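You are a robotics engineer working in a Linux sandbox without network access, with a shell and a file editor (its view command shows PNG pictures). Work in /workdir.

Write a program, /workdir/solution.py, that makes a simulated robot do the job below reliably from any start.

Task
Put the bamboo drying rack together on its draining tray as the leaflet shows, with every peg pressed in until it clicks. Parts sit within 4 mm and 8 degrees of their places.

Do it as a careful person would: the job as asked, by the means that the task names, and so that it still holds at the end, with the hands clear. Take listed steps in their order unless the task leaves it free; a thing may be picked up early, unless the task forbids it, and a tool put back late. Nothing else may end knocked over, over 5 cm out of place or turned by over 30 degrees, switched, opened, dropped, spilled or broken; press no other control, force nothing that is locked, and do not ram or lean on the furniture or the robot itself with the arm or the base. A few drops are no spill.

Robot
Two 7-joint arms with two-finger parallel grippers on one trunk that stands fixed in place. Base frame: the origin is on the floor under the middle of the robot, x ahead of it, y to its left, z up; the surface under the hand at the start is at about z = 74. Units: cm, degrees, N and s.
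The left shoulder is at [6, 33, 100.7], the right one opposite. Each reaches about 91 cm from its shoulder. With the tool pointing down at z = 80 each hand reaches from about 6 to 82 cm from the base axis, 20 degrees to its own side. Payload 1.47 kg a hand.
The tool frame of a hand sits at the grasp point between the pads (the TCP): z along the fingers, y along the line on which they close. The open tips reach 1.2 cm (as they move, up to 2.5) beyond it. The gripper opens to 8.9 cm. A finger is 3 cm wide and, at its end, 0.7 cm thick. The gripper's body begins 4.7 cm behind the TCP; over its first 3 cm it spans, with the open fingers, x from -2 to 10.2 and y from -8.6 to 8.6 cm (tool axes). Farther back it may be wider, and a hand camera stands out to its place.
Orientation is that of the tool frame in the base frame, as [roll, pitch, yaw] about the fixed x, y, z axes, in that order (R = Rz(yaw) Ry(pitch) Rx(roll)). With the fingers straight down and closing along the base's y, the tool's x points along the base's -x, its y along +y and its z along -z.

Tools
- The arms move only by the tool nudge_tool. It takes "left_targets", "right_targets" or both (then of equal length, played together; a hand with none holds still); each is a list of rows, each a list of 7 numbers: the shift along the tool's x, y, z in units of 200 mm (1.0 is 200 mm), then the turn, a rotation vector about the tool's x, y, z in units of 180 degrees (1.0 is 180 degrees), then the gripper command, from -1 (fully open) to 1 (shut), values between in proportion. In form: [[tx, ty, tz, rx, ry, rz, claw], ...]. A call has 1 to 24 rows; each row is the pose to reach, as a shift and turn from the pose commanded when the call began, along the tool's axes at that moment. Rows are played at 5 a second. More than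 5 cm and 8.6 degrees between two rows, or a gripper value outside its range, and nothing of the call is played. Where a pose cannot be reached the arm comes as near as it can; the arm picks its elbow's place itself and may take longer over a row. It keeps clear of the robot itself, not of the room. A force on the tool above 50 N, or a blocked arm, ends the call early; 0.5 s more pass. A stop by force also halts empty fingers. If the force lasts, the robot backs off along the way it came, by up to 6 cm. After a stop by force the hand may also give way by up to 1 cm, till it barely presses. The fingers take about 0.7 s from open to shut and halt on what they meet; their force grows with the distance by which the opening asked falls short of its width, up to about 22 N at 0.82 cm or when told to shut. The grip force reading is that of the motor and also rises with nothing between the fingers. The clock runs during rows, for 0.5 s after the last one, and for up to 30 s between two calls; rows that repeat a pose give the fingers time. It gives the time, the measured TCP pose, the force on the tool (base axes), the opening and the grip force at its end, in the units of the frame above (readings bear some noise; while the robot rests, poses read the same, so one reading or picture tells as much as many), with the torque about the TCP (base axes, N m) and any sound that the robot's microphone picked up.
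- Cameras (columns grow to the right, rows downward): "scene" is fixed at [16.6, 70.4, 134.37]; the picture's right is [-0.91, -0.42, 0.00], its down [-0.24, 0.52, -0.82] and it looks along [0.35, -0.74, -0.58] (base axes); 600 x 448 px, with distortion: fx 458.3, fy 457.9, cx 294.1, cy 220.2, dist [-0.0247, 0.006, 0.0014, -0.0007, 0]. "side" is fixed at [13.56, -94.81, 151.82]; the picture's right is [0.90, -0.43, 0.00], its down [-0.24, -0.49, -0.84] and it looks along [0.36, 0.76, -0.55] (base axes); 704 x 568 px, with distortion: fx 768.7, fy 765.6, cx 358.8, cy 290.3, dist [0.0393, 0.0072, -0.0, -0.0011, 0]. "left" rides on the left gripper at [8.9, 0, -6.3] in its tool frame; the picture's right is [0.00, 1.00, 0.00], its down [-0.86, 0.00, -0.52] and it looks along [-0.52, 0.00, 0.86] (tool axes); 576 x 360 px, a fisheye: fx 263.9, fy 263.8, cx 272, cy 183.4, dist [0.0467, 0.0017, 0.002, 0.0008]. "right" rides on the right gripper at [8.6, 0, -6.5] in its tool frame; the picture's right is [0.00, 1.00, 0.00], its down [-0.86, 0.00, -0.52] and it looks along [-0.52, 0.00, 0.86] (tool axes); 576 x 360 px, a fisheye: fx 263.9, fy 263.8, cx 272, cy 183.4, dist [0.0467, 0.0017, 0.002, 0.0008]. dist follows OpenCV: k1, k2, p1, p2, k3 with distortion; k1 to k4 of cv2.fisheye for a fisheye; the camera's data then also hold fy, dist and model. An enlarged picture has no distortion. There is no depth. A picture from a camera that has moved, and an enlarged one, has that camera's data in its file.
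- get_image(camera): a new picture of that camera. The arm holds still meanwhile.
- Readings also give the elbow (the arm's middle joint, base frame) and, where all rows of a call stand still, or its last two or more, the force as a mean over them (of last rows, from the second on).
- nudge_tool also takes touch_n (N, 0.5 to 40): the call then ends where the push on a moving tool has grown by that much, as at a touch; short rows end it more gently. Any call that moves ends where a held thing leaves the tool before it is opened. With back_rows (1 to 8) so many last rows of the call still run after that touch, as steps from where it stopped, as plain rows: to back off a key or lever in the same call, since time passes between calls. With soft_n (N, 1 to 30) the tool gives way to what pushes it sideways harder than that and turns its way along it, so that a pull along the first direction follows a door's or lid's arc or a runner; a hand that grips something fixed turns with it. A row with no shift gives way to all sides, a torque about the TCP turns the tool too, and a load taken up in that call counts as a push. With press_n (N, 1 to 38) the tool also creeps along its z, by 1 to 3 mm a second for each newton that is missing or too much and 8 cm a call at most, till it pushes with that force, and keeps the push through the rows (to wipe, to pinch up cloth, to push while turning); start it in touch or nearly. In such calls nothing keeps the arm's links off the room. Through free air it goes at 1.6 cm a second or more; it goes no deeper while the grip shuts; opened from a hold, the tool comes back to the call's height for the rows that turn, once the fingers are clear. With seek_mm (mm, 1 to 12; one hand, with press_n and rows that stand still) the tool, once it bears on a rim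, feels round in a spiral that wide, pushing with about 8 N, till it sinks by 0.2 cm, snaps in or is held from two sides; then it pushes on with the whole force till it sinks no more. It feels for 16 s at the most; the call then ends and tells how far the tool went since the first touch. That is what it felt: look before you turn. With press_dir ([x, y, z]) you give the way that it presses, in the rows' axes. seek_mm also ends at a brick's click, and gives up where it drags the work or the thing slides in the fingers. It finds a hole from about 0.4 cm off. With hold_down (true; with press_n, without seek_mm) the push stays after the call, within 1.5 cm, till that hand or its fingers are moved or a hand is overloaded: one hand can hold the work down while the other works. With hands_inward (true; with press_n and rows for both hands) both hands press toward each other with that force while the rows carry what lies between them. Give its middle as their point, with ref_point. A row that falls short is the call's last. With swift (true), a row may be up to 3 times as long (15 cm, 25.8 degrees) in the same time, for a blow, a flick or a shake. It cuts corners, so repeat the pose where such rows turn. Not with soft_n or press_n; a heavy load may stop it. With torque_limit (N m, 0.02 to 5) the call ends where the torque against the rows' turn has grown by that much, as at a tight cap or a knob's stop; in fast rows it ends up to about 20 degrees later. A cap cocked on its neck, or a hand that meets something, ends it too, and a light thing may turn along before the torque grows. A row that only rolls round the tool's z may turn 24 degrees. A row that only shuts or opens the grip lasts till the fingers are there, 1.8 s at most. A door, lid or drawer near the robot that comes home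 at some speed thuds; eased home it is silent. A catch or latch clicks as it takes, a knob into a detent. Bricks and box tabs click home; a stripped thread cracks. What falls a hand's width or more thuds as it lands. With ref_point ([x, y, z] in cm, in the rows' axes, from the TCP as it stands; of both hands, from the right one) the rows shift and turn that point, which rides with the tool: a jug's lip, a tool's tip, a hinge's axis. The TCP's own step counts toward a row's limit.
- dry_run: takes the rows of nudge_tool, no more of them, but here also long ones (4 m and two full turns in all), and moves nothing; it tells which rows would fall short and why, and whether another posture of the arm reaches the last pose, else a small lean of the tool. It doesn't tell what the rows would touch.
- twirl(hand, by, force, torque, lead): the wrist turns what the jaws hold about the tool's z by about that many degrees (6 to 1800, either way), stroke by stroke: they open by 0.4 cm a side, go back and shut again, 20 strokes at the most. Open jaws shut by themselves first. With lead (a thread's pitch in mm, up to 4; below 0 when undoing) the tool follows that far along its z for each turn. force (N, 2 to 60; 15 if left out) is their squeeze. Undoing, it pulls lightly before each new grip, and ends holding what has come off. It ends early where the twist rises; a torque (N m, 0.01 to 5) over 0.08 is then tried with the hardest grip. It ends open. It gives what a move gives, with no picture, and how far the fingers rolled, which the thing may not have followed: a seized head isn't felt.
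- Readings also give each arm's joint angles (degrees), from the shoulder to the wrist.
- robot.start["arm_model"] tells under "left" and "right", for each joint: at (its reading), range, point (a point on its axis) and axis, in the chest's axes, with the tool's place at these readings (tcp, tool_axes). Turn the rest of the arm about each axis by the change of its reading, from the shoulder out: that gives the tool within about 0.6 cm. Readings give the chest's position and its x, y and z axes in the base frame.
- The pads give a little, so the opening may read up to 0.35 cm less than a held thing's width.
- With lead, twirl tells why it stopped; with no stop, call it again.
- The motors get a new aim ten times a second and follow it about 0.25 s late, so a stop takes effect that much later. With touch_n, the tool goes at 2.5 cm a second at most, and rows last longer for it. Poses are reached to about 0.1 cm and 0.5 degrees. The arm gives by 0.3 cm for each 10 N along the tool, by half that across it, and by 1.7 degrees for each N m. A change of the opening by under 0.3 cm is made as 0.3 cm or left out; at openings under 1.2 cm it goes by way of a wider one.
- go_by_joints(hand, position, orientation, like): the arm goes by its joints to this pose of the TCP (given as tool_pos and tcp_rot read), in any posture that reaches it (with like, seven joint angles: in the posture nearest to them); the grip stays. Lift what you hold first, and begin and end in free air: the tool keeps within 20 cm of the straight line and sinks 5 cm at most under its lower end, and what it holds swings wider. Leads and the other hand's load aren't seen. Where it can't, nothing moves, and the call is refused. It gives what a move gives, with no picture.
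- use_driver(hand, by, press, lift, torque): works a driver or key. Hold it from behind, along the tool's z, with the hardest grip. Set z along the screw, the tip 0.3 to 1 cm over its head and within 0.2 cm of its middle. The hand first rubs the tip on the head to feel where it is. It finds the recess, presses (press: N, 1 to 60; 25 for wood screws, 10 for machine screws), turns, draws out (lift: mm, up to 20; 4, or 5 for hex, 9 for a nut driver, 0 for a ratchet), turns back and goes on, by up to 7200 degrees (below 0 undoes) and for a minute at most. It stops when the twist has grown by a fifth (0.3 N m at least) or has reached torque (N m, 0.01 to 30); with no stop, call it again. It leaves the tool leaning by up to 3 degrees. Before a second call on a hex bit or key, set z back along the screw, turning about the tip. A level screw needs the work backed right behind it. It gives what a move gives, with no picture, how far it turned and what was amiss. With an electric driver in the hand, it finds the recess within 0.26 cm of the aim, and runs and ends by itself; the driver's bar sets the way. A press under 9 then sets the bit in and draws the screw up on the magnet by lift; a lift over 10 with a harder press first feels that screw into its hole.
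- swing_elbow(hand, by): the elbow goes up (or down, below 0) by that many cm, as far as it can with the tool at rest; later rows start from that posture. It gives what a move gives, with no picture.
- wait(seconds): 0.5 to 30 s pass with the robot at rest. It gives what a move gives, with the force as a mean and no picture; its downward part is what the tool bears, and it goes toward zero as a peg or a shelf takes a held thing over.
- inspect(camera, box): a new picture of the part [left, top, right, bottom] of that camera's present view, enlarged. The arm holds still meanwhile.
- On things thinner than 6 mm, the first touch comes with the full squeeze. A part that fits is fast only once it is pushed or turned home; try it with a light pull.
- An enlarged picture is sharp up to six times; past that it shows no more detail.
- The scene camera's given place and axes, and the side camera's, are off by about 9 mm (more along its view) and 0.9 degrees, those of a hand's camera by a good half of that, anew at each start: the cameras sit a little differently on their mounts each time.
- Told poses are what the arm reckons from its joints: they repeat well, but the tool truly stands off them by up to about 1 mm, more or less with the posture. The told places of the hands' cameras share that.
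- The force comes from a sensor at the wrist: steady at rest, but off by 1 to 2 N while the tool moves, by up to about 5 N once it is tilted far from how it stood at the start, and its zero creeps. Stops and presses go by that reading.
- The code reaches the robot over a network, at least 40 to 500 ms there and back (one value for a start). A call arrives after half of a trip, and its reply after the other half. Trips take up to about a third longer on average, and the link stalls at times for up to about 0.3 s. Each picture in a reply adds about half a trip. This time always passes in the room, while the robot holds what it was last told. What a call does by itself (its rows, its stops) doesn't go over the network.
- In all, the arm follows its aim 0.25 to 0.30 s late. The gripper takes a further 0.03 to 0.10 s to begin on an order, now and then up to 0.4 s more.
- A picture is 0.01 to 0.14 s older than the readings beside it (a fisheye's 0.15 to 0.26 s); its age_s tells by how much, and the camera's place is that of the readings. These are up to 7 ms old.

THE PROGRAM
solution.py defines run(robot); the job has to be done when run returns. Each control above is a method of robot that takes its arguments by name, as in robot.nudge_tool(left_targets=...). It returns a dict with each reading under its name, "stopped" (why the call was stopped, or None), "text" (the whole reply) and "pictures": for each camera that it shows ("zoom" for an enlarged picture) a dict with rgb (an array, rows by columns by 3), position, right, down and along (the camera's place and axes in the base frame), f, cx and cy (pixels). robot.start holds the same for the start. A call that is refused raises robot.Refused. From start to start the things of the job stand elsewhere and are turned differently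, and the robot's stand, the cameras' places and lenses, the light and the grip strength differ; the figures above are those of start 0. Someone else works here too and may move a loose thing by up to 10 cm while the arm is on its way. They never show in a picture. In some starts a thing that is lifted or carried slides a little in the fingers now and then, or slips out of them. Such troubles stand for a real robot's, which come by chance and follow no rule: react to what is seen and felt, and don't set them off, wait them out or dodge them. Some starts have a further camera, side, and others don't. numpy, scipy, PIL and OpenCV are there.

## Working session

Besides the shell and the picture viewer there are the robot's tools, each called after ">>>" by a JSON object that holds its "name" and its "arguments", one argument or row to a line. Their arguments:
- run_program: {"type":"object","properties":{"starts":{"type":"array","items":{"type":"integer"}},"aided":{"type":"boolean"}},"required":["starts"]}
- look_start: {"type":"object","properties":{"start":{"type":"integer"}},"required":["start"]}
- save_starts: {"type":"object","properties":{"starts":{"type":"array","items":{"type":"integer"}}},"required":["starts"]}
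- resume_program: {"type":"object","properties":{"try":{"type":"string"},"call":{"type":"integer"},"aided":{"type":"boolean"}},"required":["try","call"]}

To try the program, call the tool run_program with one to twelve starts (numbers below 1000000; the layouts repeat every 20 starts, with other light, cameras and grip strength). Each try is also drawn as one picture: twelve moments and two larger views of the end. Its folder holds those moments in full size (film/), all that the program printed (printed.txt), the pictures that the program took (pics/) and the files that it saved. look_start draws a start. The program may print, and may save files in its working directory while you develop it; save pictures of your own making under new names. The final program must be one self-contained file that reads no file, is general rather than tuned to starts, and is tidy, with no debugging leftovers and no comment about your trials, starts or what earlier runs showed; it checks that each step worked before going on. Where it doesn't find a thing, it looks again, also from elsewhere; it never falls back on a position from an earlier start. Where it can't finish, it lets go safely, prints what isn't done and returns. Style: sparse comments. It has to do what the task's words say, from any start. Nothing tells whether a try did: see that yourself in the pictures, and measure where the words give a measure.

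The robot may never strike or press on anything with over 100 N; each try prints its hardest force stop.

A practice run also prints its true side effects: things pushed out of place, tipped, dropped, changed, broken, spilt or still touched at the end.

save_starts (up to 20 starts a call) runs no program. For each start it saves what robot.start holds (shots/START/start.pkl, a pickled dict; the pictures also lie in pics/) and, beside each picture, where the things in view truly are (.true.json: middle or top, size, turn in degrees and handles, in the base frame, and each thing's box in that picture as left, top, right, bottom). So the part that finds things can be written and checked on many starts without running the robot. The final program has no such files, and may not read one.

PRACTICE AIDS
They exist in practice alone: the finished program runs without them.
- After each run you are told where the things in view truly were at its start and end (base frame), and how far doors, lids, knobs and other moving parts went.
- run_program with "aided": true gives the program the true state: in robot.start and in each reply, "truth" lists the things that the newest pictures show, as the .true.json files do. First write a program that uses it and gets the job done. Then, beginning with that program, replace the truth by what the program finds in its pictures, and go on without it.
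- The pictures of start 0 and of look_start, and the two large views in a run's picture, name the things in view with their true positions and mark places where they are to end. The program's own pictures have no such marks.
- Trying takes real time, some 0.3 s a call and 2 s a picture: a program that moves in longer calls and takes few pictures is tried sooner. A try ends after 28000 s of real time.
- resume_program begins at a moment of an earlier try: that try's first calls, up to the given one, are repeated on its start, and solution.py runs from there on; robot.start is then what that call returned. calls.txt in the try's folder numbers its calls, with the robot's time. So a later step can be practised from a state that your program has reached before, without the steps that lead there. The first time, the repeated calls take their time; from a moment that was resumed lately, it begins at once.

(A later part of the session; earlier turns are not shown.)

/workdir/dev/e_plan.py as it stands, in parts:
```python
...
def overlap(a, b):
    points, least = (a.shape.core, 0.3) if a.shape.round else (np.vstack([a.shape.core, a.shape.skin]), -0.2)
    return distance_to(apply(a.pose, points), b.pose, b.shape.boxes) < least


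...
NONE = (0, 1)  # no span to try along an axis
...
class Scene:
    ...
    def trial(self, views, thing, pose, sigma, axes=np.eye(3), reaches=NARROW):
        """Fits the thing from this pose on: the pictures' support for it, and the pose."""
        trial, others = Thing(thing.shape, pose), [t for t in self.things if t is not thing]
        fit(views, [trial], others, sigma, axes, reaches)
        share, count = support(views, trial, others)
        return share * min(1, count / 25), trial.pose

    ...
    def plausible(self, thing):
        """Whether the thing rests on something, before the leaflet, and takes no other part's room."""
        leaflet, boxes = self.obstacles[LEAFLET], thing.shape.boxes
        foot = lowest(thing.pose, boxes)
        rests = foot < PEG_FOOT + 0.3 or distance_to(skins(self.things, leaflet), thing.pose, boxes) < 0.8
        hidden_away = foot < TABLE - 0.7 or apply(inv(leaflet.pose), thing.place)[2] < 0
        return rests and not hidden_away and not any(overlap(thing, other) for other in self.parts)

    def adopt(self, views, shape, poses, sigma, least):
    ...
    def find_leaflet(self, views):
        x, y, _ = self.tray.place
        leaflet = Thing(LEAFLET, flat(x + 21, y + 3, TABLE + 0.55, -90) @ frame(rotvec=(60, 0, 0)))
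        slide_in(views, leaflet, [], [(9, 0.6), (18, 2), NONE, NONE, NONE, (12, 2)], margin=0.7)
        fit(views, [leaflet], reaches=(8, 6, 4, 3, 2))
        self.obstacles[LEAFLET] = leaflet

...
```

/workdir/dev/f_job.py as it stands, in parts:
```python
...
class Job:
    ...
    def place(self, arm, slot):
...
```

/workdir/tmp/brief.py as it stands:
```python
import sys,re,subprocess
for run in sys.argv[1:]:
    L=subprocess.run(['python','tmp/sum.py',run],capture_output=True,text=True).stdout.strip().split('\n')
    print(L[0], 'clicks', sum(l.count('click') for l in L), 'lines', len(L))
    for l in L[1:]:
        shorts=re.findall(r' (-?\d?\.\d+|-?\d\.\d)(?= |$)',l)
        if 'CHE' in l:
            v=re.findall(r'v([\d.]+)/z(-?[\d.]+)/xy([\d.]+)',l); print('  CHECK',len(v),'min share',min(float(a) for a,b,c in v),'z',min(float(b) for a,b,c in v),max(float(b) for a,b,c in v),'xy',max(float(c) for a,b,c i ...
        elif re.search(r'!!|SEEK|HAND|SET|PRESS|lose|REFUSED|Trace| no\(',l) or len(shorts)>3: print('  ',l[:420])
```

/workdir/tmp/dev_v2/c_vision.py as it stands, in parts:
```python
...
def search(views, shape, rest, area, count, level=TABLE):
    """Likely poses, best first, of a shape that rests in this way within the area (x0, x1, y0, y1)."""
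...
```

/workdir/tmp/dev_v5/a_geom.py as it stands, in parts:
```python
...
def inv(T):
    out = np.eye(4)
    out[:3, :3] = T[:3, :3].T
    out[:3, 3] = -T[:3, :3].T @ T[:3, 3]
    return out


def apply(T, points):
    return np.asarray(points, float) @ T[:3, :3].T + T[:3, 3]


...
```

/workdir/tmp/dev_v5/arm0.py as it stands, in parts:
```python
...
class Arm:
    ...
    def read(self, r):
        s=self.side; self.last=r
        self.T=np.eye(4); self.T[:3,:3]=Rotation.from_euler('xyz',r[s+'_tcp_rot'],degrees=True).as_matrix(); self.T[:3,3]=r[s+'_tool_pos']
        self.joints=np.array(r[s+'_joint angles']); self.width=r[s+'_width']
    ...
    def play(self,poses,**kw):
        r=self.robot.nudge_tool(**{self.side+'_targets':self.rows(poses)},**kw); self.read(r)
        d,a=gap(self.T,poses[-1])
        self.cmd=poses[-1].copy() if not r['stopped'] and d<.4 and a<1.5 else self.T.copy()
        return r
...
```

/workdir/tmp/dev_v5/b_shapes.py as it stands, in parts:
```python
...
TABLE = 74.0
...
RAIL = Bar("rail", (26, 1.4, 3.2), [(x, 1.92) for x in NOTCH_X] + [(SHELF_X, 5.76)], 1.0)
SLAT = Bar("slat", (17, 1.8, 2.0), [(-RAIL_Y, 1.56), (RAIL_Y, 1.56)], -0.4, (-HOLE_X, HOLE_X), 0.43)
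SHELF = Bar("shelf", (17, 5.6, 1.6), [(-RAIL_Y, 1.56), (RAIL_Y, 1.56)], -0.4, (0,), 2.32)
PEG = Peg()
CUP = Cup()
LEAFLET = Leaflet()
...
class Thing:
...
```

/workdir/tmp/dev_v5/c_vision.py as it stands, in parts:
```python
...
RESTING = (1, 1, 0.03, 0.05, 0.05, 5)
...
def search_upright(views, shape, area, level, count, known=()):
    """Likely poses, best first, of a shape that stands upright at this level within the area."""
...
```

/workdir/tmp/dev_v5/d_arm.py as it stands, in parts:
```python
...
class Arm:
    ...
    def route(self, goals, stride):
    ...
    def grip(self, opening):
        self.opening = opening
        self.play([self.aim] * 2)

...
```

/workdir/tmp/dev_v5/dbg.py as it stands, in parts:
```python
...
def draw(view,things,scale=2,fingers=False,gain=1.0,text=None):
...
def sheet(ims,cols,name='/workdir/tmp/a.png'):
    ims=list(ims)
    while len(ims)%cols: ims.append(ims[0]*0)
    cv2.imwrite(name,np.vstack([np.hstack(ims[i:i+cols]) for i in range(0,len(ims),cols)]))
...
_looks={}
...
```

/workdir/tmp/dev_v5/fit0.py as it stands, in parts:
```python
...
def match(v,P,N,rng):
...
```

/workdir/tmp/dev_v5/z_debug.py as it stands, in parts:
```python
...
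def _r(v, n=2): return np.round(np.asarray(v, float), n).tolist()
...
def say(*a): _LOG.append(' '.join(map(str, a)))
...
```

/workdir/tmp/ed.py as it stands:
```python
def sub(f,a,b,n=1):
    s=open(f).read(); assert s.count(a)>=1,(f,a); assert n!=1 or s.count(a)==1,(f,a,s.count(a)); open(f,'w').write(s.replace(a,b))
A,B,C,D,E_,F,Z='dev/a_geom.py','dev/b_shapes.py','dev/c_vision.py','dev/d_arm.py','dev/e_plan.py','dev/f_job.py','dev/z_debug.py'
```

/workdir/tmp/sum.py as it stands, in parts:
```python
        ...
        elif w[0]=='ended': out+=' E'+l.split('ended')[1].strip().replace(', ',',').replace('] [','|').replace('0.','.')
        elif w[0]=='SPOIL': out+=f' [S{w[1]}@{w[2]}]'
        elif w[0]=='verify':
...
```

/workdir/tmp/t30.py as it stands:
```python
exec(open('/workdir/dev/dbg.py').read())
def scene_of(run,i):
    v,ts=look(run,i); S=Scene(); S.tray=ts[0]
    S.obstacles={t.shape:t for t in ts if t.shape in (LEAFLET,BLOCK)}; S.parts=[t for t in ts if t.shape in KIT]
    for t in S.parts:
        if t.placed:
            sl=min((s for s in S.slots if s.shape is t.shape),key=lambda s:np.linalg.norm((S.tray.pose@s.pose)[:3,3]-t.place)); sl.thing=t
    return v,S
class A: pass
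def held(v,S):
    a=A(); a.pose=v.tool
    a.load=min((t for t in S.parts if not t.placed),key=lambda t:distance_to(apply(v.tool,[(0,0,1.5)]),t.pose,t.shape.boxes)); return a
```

```bash
cd /workdir && python tmp/brief.py runs/020* 2>/dev/null | head -5; python tmp/brief.py $(cd runs; ls -d 020*) | cut -c1-260; for s in 216 219; do grep -E "found|SURVEY|turnabout shelf" runs/020_start$s/log.txt | grep -iE "shelf|SURVEY" | head -5 | cut -c1-700; done
```

```text
##### runs/020_start210 clicks 0 lines 1
##### runs/020_start211 clicks 0 lines 1
##### runs/020_start212 clicks 0 lines 1
##### runs/020_start213 clicks 0 lines 1
##### runs/020_start214 clicks 0 lines 1
##### 020_start210 clicks 8 lines 18
   #204 npegsla3 R h.20 h.23 .98 no(0.03) E[.06,.03|.36,-.02] -3.21 .8 click(0.78) E[.21,-.02|.42,.47] -3.21
   #226 fpegsla4 R h.65 h.44 .78 no(0.27) click(0.43) E[-.12,-.07|.04,-.4] -6.22
   #246 npegsla4 R h.74 h.08 .84 no(0.37) click(0.45) E[.04,-.15|.25,-1.24] -29.98
  CHECK 16 min share 0.72 z -0.06 0.11 xy 0.07 []
##### 020_start211 clicks 8 lines 18
   #142 npegsla1 L h.71 h.84 .99 no(0.02) E[.0,.03|.16,-.23] -78.88 .82 click(0.78) E[.17,-.15|.84,.14] -78.88
   #216 npegsla3 R h.84 h.56 .9 no(0.03) E[-.02,.08|-.24,-.38] 5.54 .76 click(0.8) E[.07,-.05|-.01,-.1] 5.54
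  CHECK 16 min share 0.85 z -0.01 0.08 xy 0.09 []
##### 020_start212 clicks 8 lines 18
  CHECK 16 min share 0.81 z 0.0 0.1 xy 0.18 []
##### 020_start213 clicks 8 lines 19
   #74 sla3 L h.98 h.77~.74 .34 .35 .36 -.03 v0.99/z0.01/xy0.08
   #119 fpegsla1 R h.85 h.85 1.0 no(0.03) E[-.05,-.05|.82,1.12] 5.79 .82 click(0.75) E[.1,-.02|.79,-.18] 5.79
   #143 npegsla1 R h.80 h.24 .92 no(0.03) E[.03,-.04|-.21,-.08] 41.86 .92 .93 .93 .94 .73 click(0.74) E[.32,-.01|-.31,.41] 41.86
   #174 fpegsla2 R h.71 h.31 1.02 no(0.03) E[-.01,.14|-.86,.28] 18.11 .86 click(0.77) E[.04,-.08|-1.11,.15] 18.11
   #265 npegsla4 R h.84 lose:peg@L58 !!#271 part slipped out
   #271 npegsla4 SEEK:peg found:peg[66.99 -26.62 74.64 -94.02 -49.15 -94.02] 0.96 Rface1 h.82 HANDOVER h.87 L h.92 h.02 .73 no(0.02) E[.03,-.01|-.07,-.07] 41.9 .73 .74 .58 click(0.81) E[.1,-.14|.43,-.12] 41.9
  CHECK 16 min share 0.83 z -0.05 0.15 xy 0.23 []
##### 020_start214 clicks 8 lines 18
   #121 fpegsla1 R h.35 h.26 .99 no(0.03) E[-.15,-.09|-.37,-.18] 77.4 .81 click(0.78) E[.21,.13|-.62,-.45] 77.4
   #145 npegsla1 R h.48 h.34 .99 no(0.03) E[-.02,-.05|-.04,-.2] 101.32 1.0 .99 .99 .99 .96 .99 .99 .99 .8 click(0.76) E[.29,.26|.33,-1.9] 101.32
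   #184 fpegsla2 R h.48 h.53 .98 no(0.03) E[.15,.01|.1,.02] 77.36 .97 .97 .97 .98 .82 click(0.77) E[.3,.06|-.08,-.12] 77.36
   #215 npegsla2 R h.73 h.01 .98 no(0.01) E[.0,.02|-.02,-.36] -3.31 .89 click(0.82) E[.2,-.08|.38,.34] -3.31
   #254 npegsla3 R h.61 h.00 .8 no(0.32) click(0.44) E[-.02,-.04|.03,-.09] -18.78
   #291 npegsla4 R h.61 h.07 .98 no(0.02) E[.05,.04|.24,-.21] -3.36 .81 click(0.78) E[.17,-.0|-.11,-.41] -3.36
  CHECK 16 min share 0.74 z -0.07 0.09 xy 0.12 []
##### 020_start215 clicks 8 lines 18
   #172 npegsla2 R h.68 h.00 .74 no(0.29) click(0.48) E[.02,-.04|-.06,-.13] -17.84
  CHECK 16 min share 0.66 z -0.07 0.05 xy 0.1 []
##### 020_start216 clicks 8 lines 23
   #21 frai SEEK:shelf SEEK:shelf SEEK:shelf SEEK:shelf SEEK:shelf SEEK:shelf SEEK:shelf L h.85~.85 h.70~.73 .43 -.03 v0.95/z-0.10/xy0.08
   #169 cupshe !!#169part for it can be reached
   #170 cupshe SEEK:shelf SEEK:shelf SEEK:shelf SEEK:shelf SEEK:shelf SEEK:shelf SEEK:shelf !!#238part for it can be reached
   #238 cupshe SEEK:shelf SEEK:shelf SEEK:shelf SEEK:shelf SEEK:shelf SEEK:shelf SEEK:shelf !!#306part for it can be reached
   #306 cupshe SEEK:shelf SEEK:shelf SEEK:shelf SEEK:shelf SEEK:shelf SEEK:shelf SEEK:shelf !!#373part for it can be reached
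   #373 cupshe SEEK:shelf SEEK:shelf SEEK:shelf SEEK:shelf SEEK:shelf SEEK:shelf SEEK:shelf !!#441part for it can be reached
   #441 cupshe SEEK:shelf SEEK:shelf SEEK:shelf SEEK:shelf SEEK:shelf SEEK:shelf SEEK:shelf !!#508part for it can be reached
   #508 cupshe SEEK:shelf SEEK:shelf SEEK:shelf SEEK:shelf SEEK:shelf SEEK:shelf SEEK:shelf !!#575part for it can be reached
   #575 fpegsla1 SEEK:shelf SEEK:shelf SEEK:shelf SEEK:shelf SEEK:shelf SEEK:shelf SEEK:shelf R h.71 h.46 .78 click(0.73) E[.0,-.02|.2,-.0] 9.44
   #712 fpegsla3 R h.74 h.42 1.0 no(0.02) E[-.01,-.04|-.33,-1.26] -18.03 .97 .97 .78 click(0.79) E[.04,-.19|.01,.95] -18.03
  CHECK 14 min share 0.74 z -0.06 0.04 xy 0.07 []
##### 020_start217 clicks 8 lines 18
   #150 fpegsla2 R h.52 h.40 .81 no(0.33) click(0.45) E[-.02,-.05|-.25,-.37] -29.28
  CHECK 16 min share 0.73 z -0.08 0.15 xy 0.18 []
##### 020_start218 clicks 8 lines 18
   #136 npegsla1 R h.67 h.02 1.01 no(0.05) E[.16,-.0|-.04,.14] 3.06 .97 .97 .98 .96 .98 .97 .96 .98 .98 .96 .97 .98 1.0 .77 no(0.38) click(0.4) E[.34,.17|.22,1.38] 3.06
   #241 npegsla3 R h.64 h.41 1.03 no(0.03) E[-.04,-.05|.1,-.71] -41.89 .87 click(0.83) E[.12,-.1|.06,-.22] -41.89
   #264 fpegsla4 R h.51 h.03 1.01 no(0.06) E[.13,-.01|.13,.06] 17.78 .98 .99 .98 .97 .81 click(0.76) E[.35,.12|.61,1.59] 17.78
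  CHECK 16 min share 0.67 z -0.08 0.07 xy 0.3 []
##### 020_start219 clicks 8 lines 24
   #20 frai SEEK:shelf SEEK:shelf SEEK:shelf SEEK:shelf SEEK:shelf SEEK:shelf SEEK:shelf R h.80~.90 h.89~.89 -.0 v0.9/z0.01/xy0.07
   #131 sla2 L lose:slat@L48 !!#136 fingers did not close on the part
   #137 sla2 SEEK:slat found:slat[34.36 24.0 75.0 0.0 0.0 88.18] 0.95 L h.98 h.91 -.01 v0.89/z0.10/xy0.09
   #185 cupshe !!#185part for it can be reached
   #186 cupshe SEEK:shelf SEEK:shelf SEEK:shelf SEEK:shelf SEEK:shelf SEEK:shelf SEEK:shelf !!#253part for it can be reached
   #253 cupshe SEEK:shelf SEEK:shelf SEEK:shelf SEEK:shelf SEEK:shelf SEEK:shelf SEEK:shelf !!#321part for it can be reached
   #321 cupshe SEEK:shelf SEEK:shelf SEEK:shelf SEEK:shelf SEEK:shelf SEEK:shelf SEEK:shelf !!#388part for it can be reached
   #388 cupshe SEEK:shelf SEEK:shelf SEEK:shelf SEEK:shelf SEEK:shelf SEEK:shelf SEEK:shelf !!#455part for it can be reached
   #455 cupshe SEEK:shelf SEEK:shelf SEEK:shelf SEEK:shelf SEEK:shelf SEEK:shelf SEEK:shelf !!#522part for it can be reached
   #522 cupshe SEEK:shelf SEEK:shelf SEEK:shelf SEEK:shelf SEEK:shelf SEEK:shelf SEEK:shelf !!#589part for it can be reached
   #589 fpegsla1 SEEK:shelf SEEK:shelf SEEK:shelf SEEK:shelf SEEK:shelf SEEK:shelf SEEK:shelf R h.80 h.05 1.03 no(0.03) E[.06,-.03|-.26,.1] 66.18 .99 1.03 1.01 .99 .85 click(0.8) E[.34,.14|-.27,.86] 66.18
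  CHECK 14 min share 0.85 z -0.01 0.06 xy 0.1 []
SURVEY tray [55.04, 6.35] -90; leaflet [72.06, 3.22] -79; peg block [41.3, -18.57] 162; peg [48.26, -18.46] -0; peg [46.9, -22.74] 0; peg [44.08, -17.1] -0; peg [42.69, -21.39] 0; peg [39.91, -15.75] -0; peg [38.51, -20.04] 0; peg [34.32, -18.7] 0; peg [35.69, -14.4] 0; cup [62.03, -15.02] 0; rail [33.95, 3.94] 90; rail [41.04, 7.53] -83; slat [55.26, 32.14] 89; slat [41.64, 31.49] 88; slat [34.42, 33.82] 104; slat [47.07, 32.8] 99 cams [([0.56, 0.33, -0.63, -0.08, -0.21, 0.36], [0.93, 0.92, 0.96]), ([0.53, -0.36, -0.23, 0.01, 0.01, -0.09], [0.96, 0.91, 0.92])]
SURVEY tray [55.21, -3.89] -90; leaflet [71.51, -6.43] -83; peg block [44.93, -26.62] -174; peg [46.88, -24.16] 0; peg [51.23, -23.67] 0; peg [51.73, -28.14] -0; peg [42.99, -29.09] 0; peg [38.13, -25.11] 0; peg [42.52, -24.64] -0; peg [47.36, -28.61] -0; peg [38.64, -29.58] -0; cup [36.69, -36.13] 0; rail [42.43, -5.04] -89; rail [35.08, -2.73] 81; slat [47.91, 21.47] 89; slat [35.96, 21.5] 104; slat [56.98, 21.76] 78; slat [42.43, 20.91] 88 cams [([0.4, 0.75, 0.11, -0.44, 0.16, 0.13], [1.0, 1.02, 1.09]), ([0.37, -0.62, 0.47, -0.35, 0.28, -0.09], [0.93, 0.92, 0.99])]
```

View /workdir/runs/020_start216/film.png

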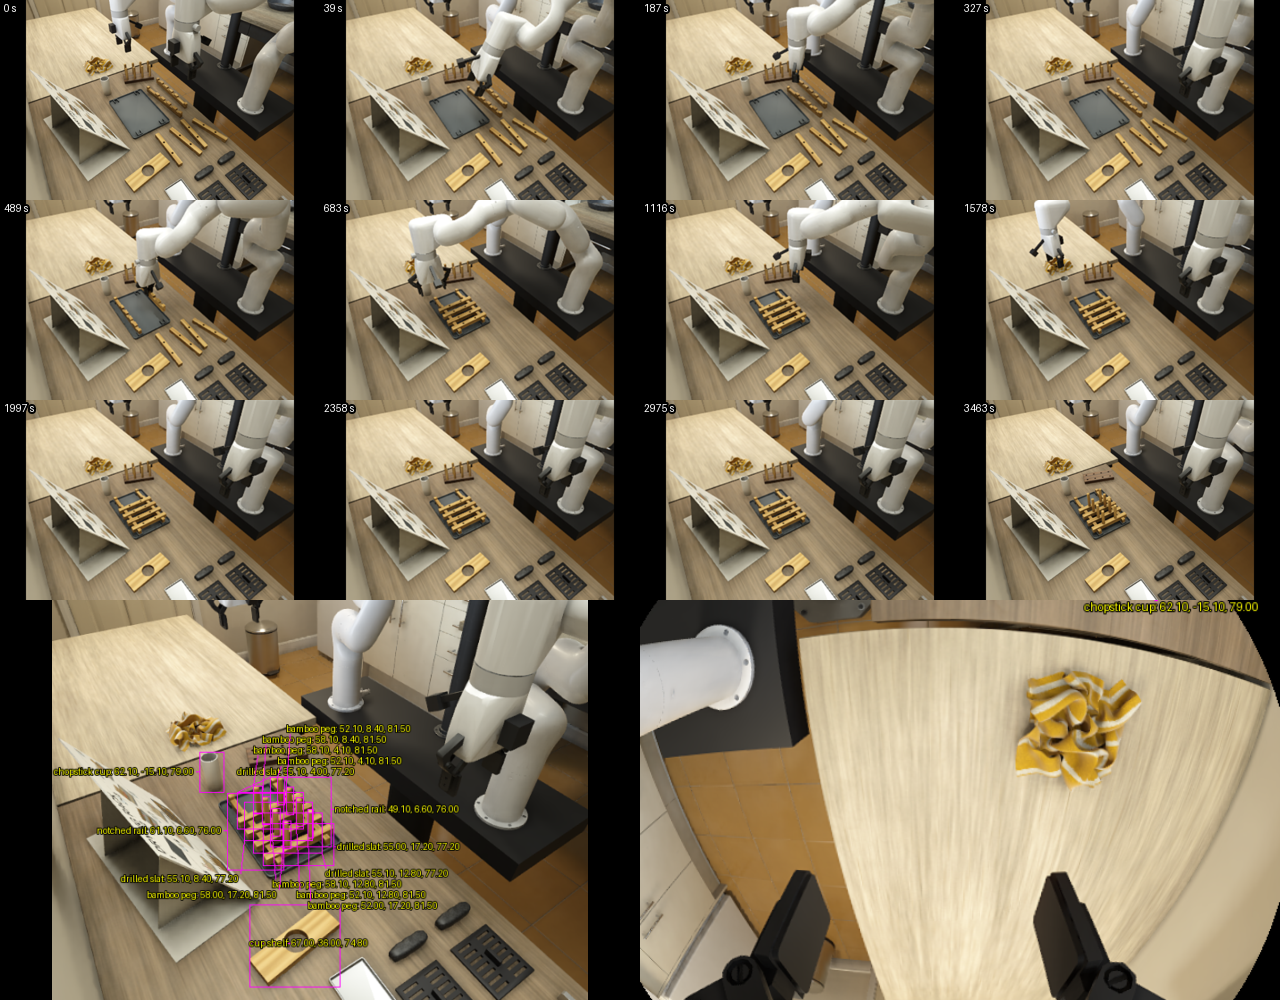

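```bash
cd /workdir && cat > tmp/t40.py <<'E'
exec(open('/workdir/tmp/t30.py').read())
for run in sys.argv[1:]:
    views=[scene_of(run,i)[0] for i in range(4,8)]; v,S=scene_of(run,8)
    for w in views: w.camera=views[-1].camera
    x,y,_=S.tray.place; L=S.obstacles[LEAFLET]
    for p in search_upright(views,SHELF,((x-30,x+26),(y-20,y+42)),TABLE,3,S.things):
        s,p=S.trial(views,Thing(SHELF,p),p,RESTING); print(run,round(s,2),p[:3,3].round(1),S.plausible(Thing(SHELF,p)),apply(inv(L.pose),p[:3,3]).round(1))
    if run==sys.argv[1]: sheet([draw(scene_of(run,i)[0],[L],1) for i in (0,1,4,5)],2)
    _looks.clear()
E
OMP_NUM_THREADS=1 python tmp/t40.py 020_start216 020_start219; grep -ho "leaflet \[[^;]*;" runs/019*/log.txt runs/020*/log.txt | tr '\n' ' '
```

```text
020_start216 0.98 [67.  36.1 74.8] False [-33.2   0.9  -1.1]
020_start216 0.98 [67.  36.1 74.8] False [-33.2   0.9  -1.1]
020_start216 0.52 [67.8 36.2 74.8] False [-33.2   1.3  -1.8]
leaflet [83.41, 3.4] -91; leaflet [75.92, -4.51] -85; leaflet [78.72, 2.59] -104; leaflet [78.21, 6.62] -90; leaflet [91.02, -0.08] -83; leaflet [77.46, 6.52] -94; leaflet [78.0, 12.32] -84; leaflet [75.62, -5.83] -92; leaflet [90.07, 0.94] -85; leaflet [77.17, -3.94] -89; leaflet [85.25, 9.43] -98; leaflet [90.47, 8.9] -84; leaflet [82.23, -2.51] -97; leaflet [85.85, 12.45] -88; leaflet [77.03, 5.98] -94; leaflet [73.13, 1.44] -94; leaflet [72.06, 3.22] -79; leaflet [76.83, -6.91] -86; leaflet [87.55, 3.72] -84; leaflet [71.51, -6.43] -83; Traceback (most recent call last):
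  File "/workdir/tmp/t40.py", line 8, in <module>
    if run==sys.argv[1]: sheet([draw(scene_of(run,i)[0],[L],1) for i in (0,1,4,5)],2)
                                     ~~~~~~~~^^^^^^^
  File "<string>", line 3, in scene_of
IndexError: list index out of range
```

View /workdir/tmp/a.png

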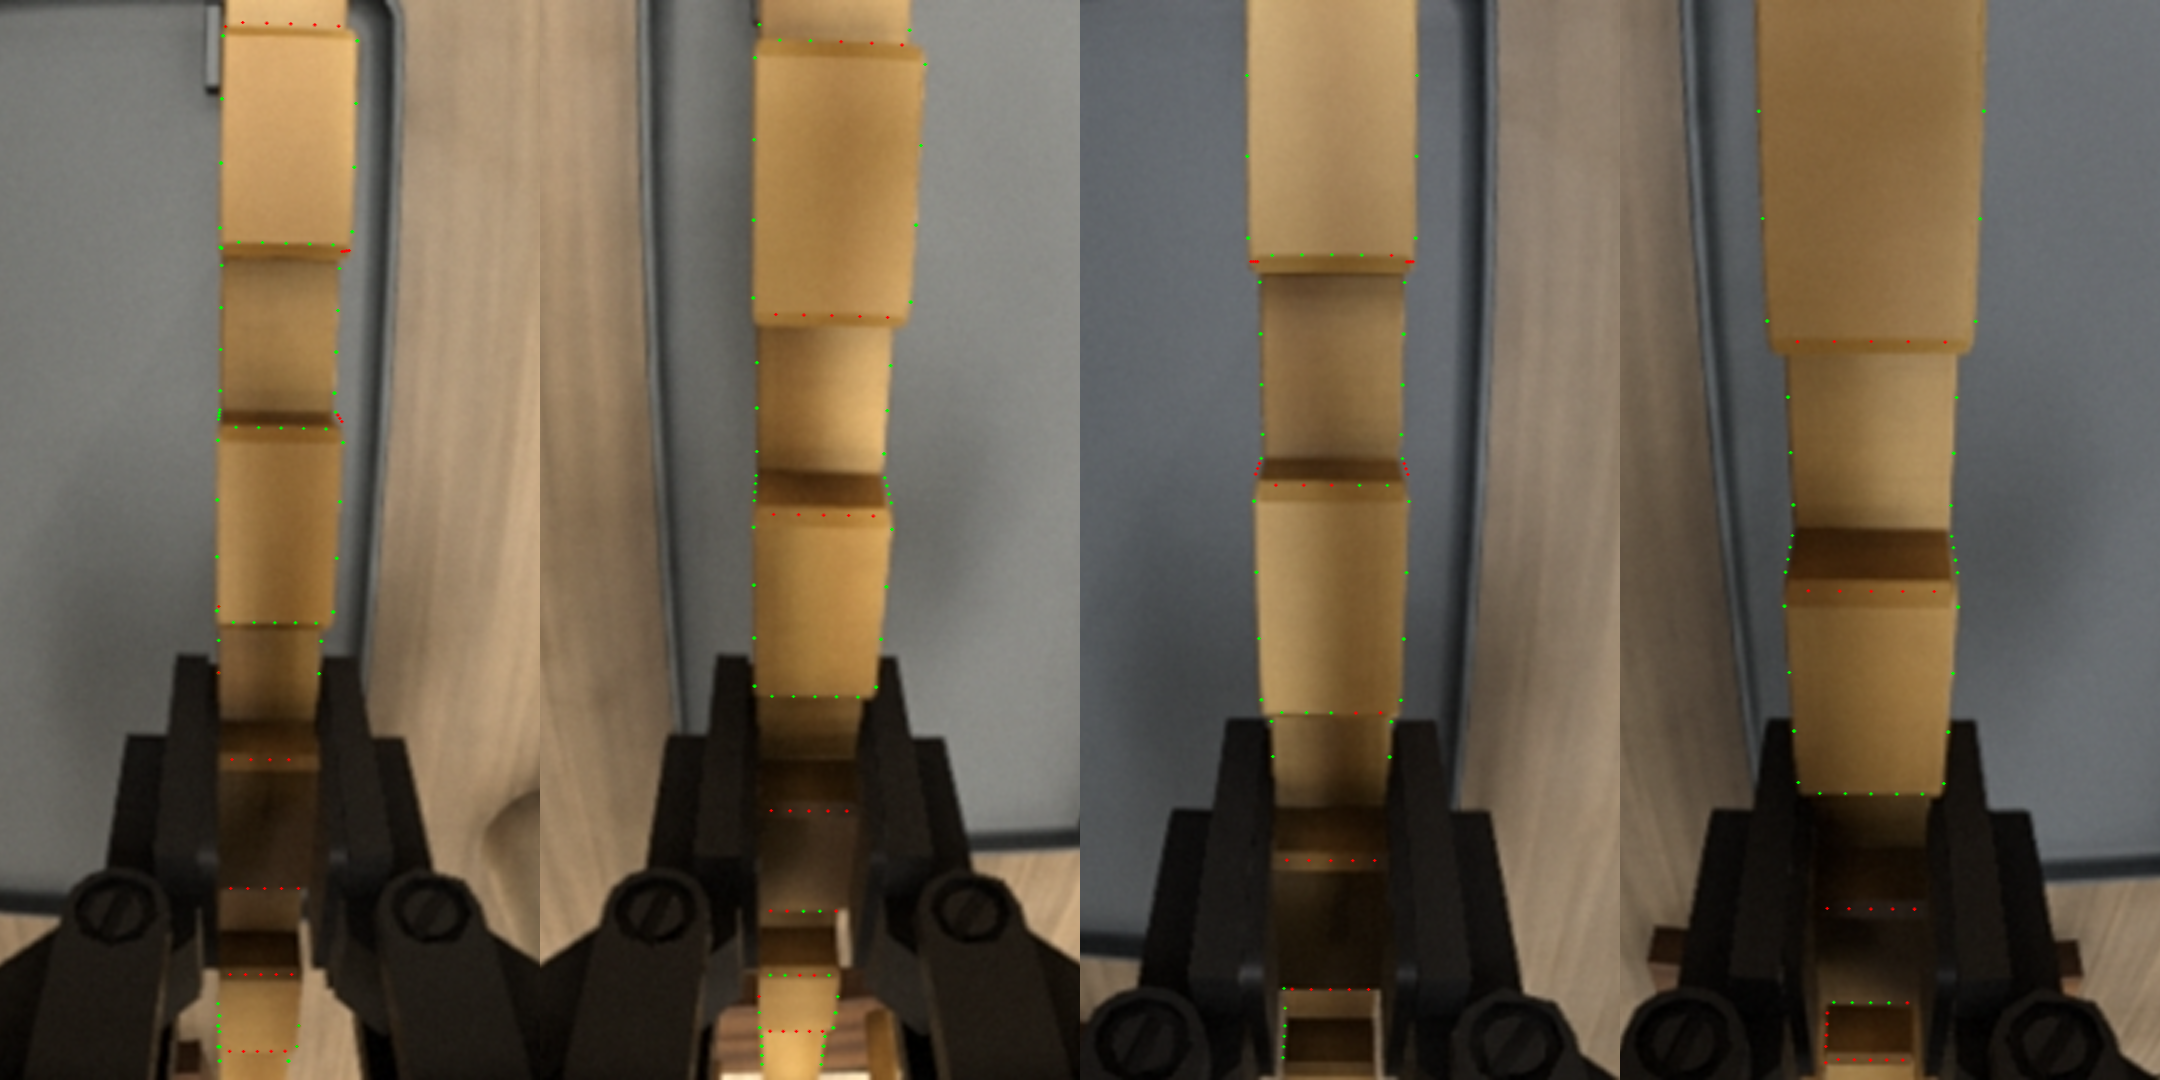

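```bash
cd /workdir && python - <<'E'
exec(open('tmp/ed.py').read())
sub(E_,'''        hidden_away = foot < TABLE - 0.7 or apply(inv(leaflet.pose), thing.place)[2] < 0
        return rests and not hidden_away and not any(overlap(thing, other) for other in self.parts)
''','''        across, _, before = apply(inv(leaflet.pose), thing.place)
        hidden_away = foot < TABLE - 0.7 or (before < 0 and abs(across) < LEAFLET.size[0] / 2)
        return rests and not hidden_away and not any(overlap(thing, other) for other in self.parts)
''')
E
cat > tmp/pegs.py <<'E'
import glob,re,sys,numpy as np
rows=[]
for f in sorted(sum((glob.glob(f'runs/{p}*/log.txt') for p in sys.argv[1:]),[])):
    out=[]; cur=None
    for l in open(f):
        if l.startswith(' plan ') and ' peg ' in l: cur=dict(arm=l.split()[1][0],ln=int(re.search(r'ln(\d+)',l).group(1)),h=[],n=0,face='face0' in l)
        if not cur: continue
        m=re.match(r'\s+held peg at \[.*?\] d\[(.*?)\] s([\d.]+)',l)
        if m: cur['h'].append([float(x) for x in m.group(1).split(', ')][:2]+[float(m.group(2))])
        if l.startswith('   short'): cur['n']+=1
        if l.startswith('   pressed'): cur['click']='True' in l
        if l.startswith('   ended') and cur.get('click'):
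            e=[float(x) for x in re.search(r'\[(.*?)\]',l).group(1).split(', ')]
            out.append(f"{cur['arm']}{cur['ln']}:{e[0]:.2f},{e[1]:.2f}".replace('0.','.')); rows.append((cur['ln'],*e,*cur['h'][0],*cur['h'][-1],cur['n'])); cur=None
    print(f[5:-8],' '.join(out))
R=np.array(rows); np.save('tmp/pegs.npy',R)
for ln in sorted(set(R[:,0])):
    r=R[R[:,0]==ln]; print(ln,len(r),'mean',r[:,1:3].mean(0).round(2),'sd',r[:,1:3].std(0).round(2),'first',(r[:,-1]==1).mean().round(2))
print(np.corrcoef(R.T)[1:3].round(2))
E
python tmp/pegs.py 019 020
```

```text
019_start200 r19:.04,-.07 r9:.07,.15 r9:.02,-.03 r0:.01,.05 r9:-.10,-.11 r0:.04,-.06 r0:.03,-.04 r0:-.02,-.05
019_start201 r9:-.03,.04 r0:.02,-.02 r0:-.01,-.12 r0:-.08,-.05 r0:.06,-.06 r0:.15,.01 r0:-.00,-.09 r0:.01,-.03
019_start202 r19:.01,.04 l9:-.02,-.06 r19:-.05,-.00 r9:.02,.18 r9:.16,.06 r0:-.15,.32 r9:.03,-.08 r0:.04,-.03
019_start203 r19:-.10,-.07 r9:-.03,.15 r9:-.08,-.06 r0:.07,-.10 r9:-.11,-.07 r0:-.02,-.09 r0:-.09,-.06 r0:-.07,-.08
019_start204 l9:-.07,-.08 l19:.22,-.09 l27:.04,.06 r19:.03,-.04 r27:.04,-.05 r19:.00,-.04 r19:-.09,-.02 r9:-.05,.01
019_start205 r19:.22,.19 r9:.12,-.01 r19:-.04,.00 r9:.30,.11 r9:.40,-.02 r0:.13,-.08 r9:-.01,-.06 r0:.22,-.09
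019_start206 r19:-.07,-.06 r9:-.01,.02 r9:-.09,.02 r0:.00,-.02 r9:-.03,-.08 r0:.39,-.02 r0:-.12,.08 r0:-.03,.01
019_start207 r9:.50,.11 r0:.17,.18 r0:.56,.28 r0:.16,-.06 r0:.06,-.05 r0:-.02,-.06 r0:-.00,-.04 r0:-.02,-.04
019_start208 r34:-.09,-.01 r19:-.05,-.02 r27:-.13,-.05 r19:-.01,-.01 r19:-.10,.01 r9:.21,-.01 r19:-.19,-.15 r9:-.00,-.29
019_start209 r19:.16,.01 r9:-.03,-.09 r9:-.06,.02 r9:.03,-.03 r9:.05,-.04 r0:-.00,-.08 r9:-.10,-.04 r0:-.01,-.08
020_start210 r27:.00,-.12 r9:.00,.05 r19:-.03,-.02 r9:-.03,-.09 r9:-.03,.05 r9:.21,-.02 r9:-.12,-.07 r0:.04,-.15
020_start211 l19:-.09,-.08 l9:.17,-.15 l9:.09,.04 r19:-.13,-.02 r27:-.07,-.03 r19:.07,-.05 r19:-.04,-.06 r9:-.04,-.05
020_start212 r27:.05,-.01 r19:.01,-.06 r27:-.01,-.01 r19:.02,-.03 r19:-.03,-.02 r9:-.09,-.06 r19:-.08,-.04 r9:.05,-.01
020_start213 r27:.10,-.02 r9:.32,-.01 r19:.04,-.08 r9:.09,-.04 r9:.03,.00 r9:.06,-.10 r9:-.02,-.07 l54:.10,-.14
020_start214 r19:.21,.13 r9:.29,.26 r9:.30,.06 r0:.20,-.08 r9:-.03,-.09 r0:-.02,-.04 r0:.00,.01 r0:.17,-.00
020_start215 r19:-.07,.02 r9:-.02,-.05 r9:-.00,.07 r0:.02,-.04 r9:-.05,-.05 r0:-.00,-.14 r0:-.05,-.01 r0:-.00,.03
020_start216 r19:.00,-.02 r9:-.05,.06 r9:.03,-.01 r0:.03,-.12 r9:.04,-.19 r0:.06,-.03 r0:.04,-.12 r0:-.00,-.00
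020_start217 r0:.10,-.00 r0:-.04,-.04 r0:-.02,-.05 r0:-.06,-.04 r0:-.00,-.01 r0:-.04,-.00 r0:.01,-.07 r0:-.02,-.01
020_start218 r19:.05,.11 r9:.34,.17 r19:.01,-.04 r9:.02,-.07 r19:-.05,-.12 r9:.12,-.10 r9:.35,.12 r0:.05,-.12
020_start219 r0:.34,.14 r0:.04,-.02 r0:.01,-.01 r0:-.09,-.04 r0:.01,-.04 r0:-.04,-.08 r0:.04,-.09 r0:.00,.00
0.0 62 mean [ 0.04 -0.03] sd [0.12 0.08] first 0.81
9.0 56 mean [ 0.06 -0.01] sd [0.14 0.09] first 0.68
19.0 32 mean [-0.   -0.02] sd [0.1  0.07] first 0.81
27.0 8 mean [ 0.   -0.03] sd [0.07 0.05] first 0.88
34.0 1 mean [-0.09 -0.01] sd [0. 0.] first 1.0
54.0 1 mean [ 0.1  -0.14] sd [0. 0.] first 0.0
[[-0.1   1.    0.37 -0.13  0.09 -0.2  -0.05  0.05 -0.21  0.47]
 [-0.02  0.37  1.   -0.03 -0.02 -0.27 -0.06 -0.05 -0.19  0.25]]
```

```bash
cd /workdir && python - <<'E'
exec(open('tmp/ed.py').read())
sub(E_,'NONE, NONE, NONE, (12, 2)], margin=0.7)','NONE, NONE, NONE, (16, 2)], margin=0.7)')
E
cat > tmp/drop.py <<'E'

# ---- test: parts are let go while they are carried
_move = Arm.move; _place = Job.place; _armed = [False]; _rngs = []; _count = collections.Counter()
def _place2(self, arm, slot):
    if not _rngs: _rngs.append(np.random.default_rng(int(self.scene.tray.place[0] * 1e6) % 100000))
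    p = {RAIL: 0.3, SLAT: 0.25, SHELF: 0.35, PEG: 0.13, CUP: 0.3}[slot.shape]
    _armed[0] = _rngs[0].random() < p and _count[slot] < 1 and sum(_count.values()) < 4
    _count[slot] += _armed[0]
    return _place(self, arm, slot)
Job.place = _place2
def _move2(self, *goals, stride=4.0):
    if self.load and _armed[0]:
        _armed[0] = False
        steps = self.route(goals, stride); k = int(_rngs[0].integers(min(3, len(steps) - 1), min(len(steps), 10) + 1))
        self.play(steps[:max(k, 1)]); say('FORCED DROP', self.load.shape.name, k, len(steps), _r(self.load.place, 1))
        self.grip(self.width + 1.2); self.play([self.aim] * 2); self.grip(0)
        return False
    return _move(self, *goals, stride=stride)
Arm.move = _move2
E
sed -i "s/elif w\[0\]=='SPOIL'/elif w[0]=='FORCED': out+=' DROP'+l[l.index('['):].strip().replace(', ',' ')\n        elif w[0]=='SPOIL'/" tmp/sum.py
sed -i "s/ no\\\\(',l) or len(shorts)>3/DROP',l) or len(shorts)>9/" tmp/brief.py; grep -n DROP tmp/brief.py | cut -c1-200
./build.sh dev/z_debug.py tmp/drop.py
```

```text
9:        elif re.search(r'!!|SEEK|HAND|SET|PRESS|lose|REFUSED|Trace|DROP',l) or len(shorts)>9: print('  ',l[:420])
```

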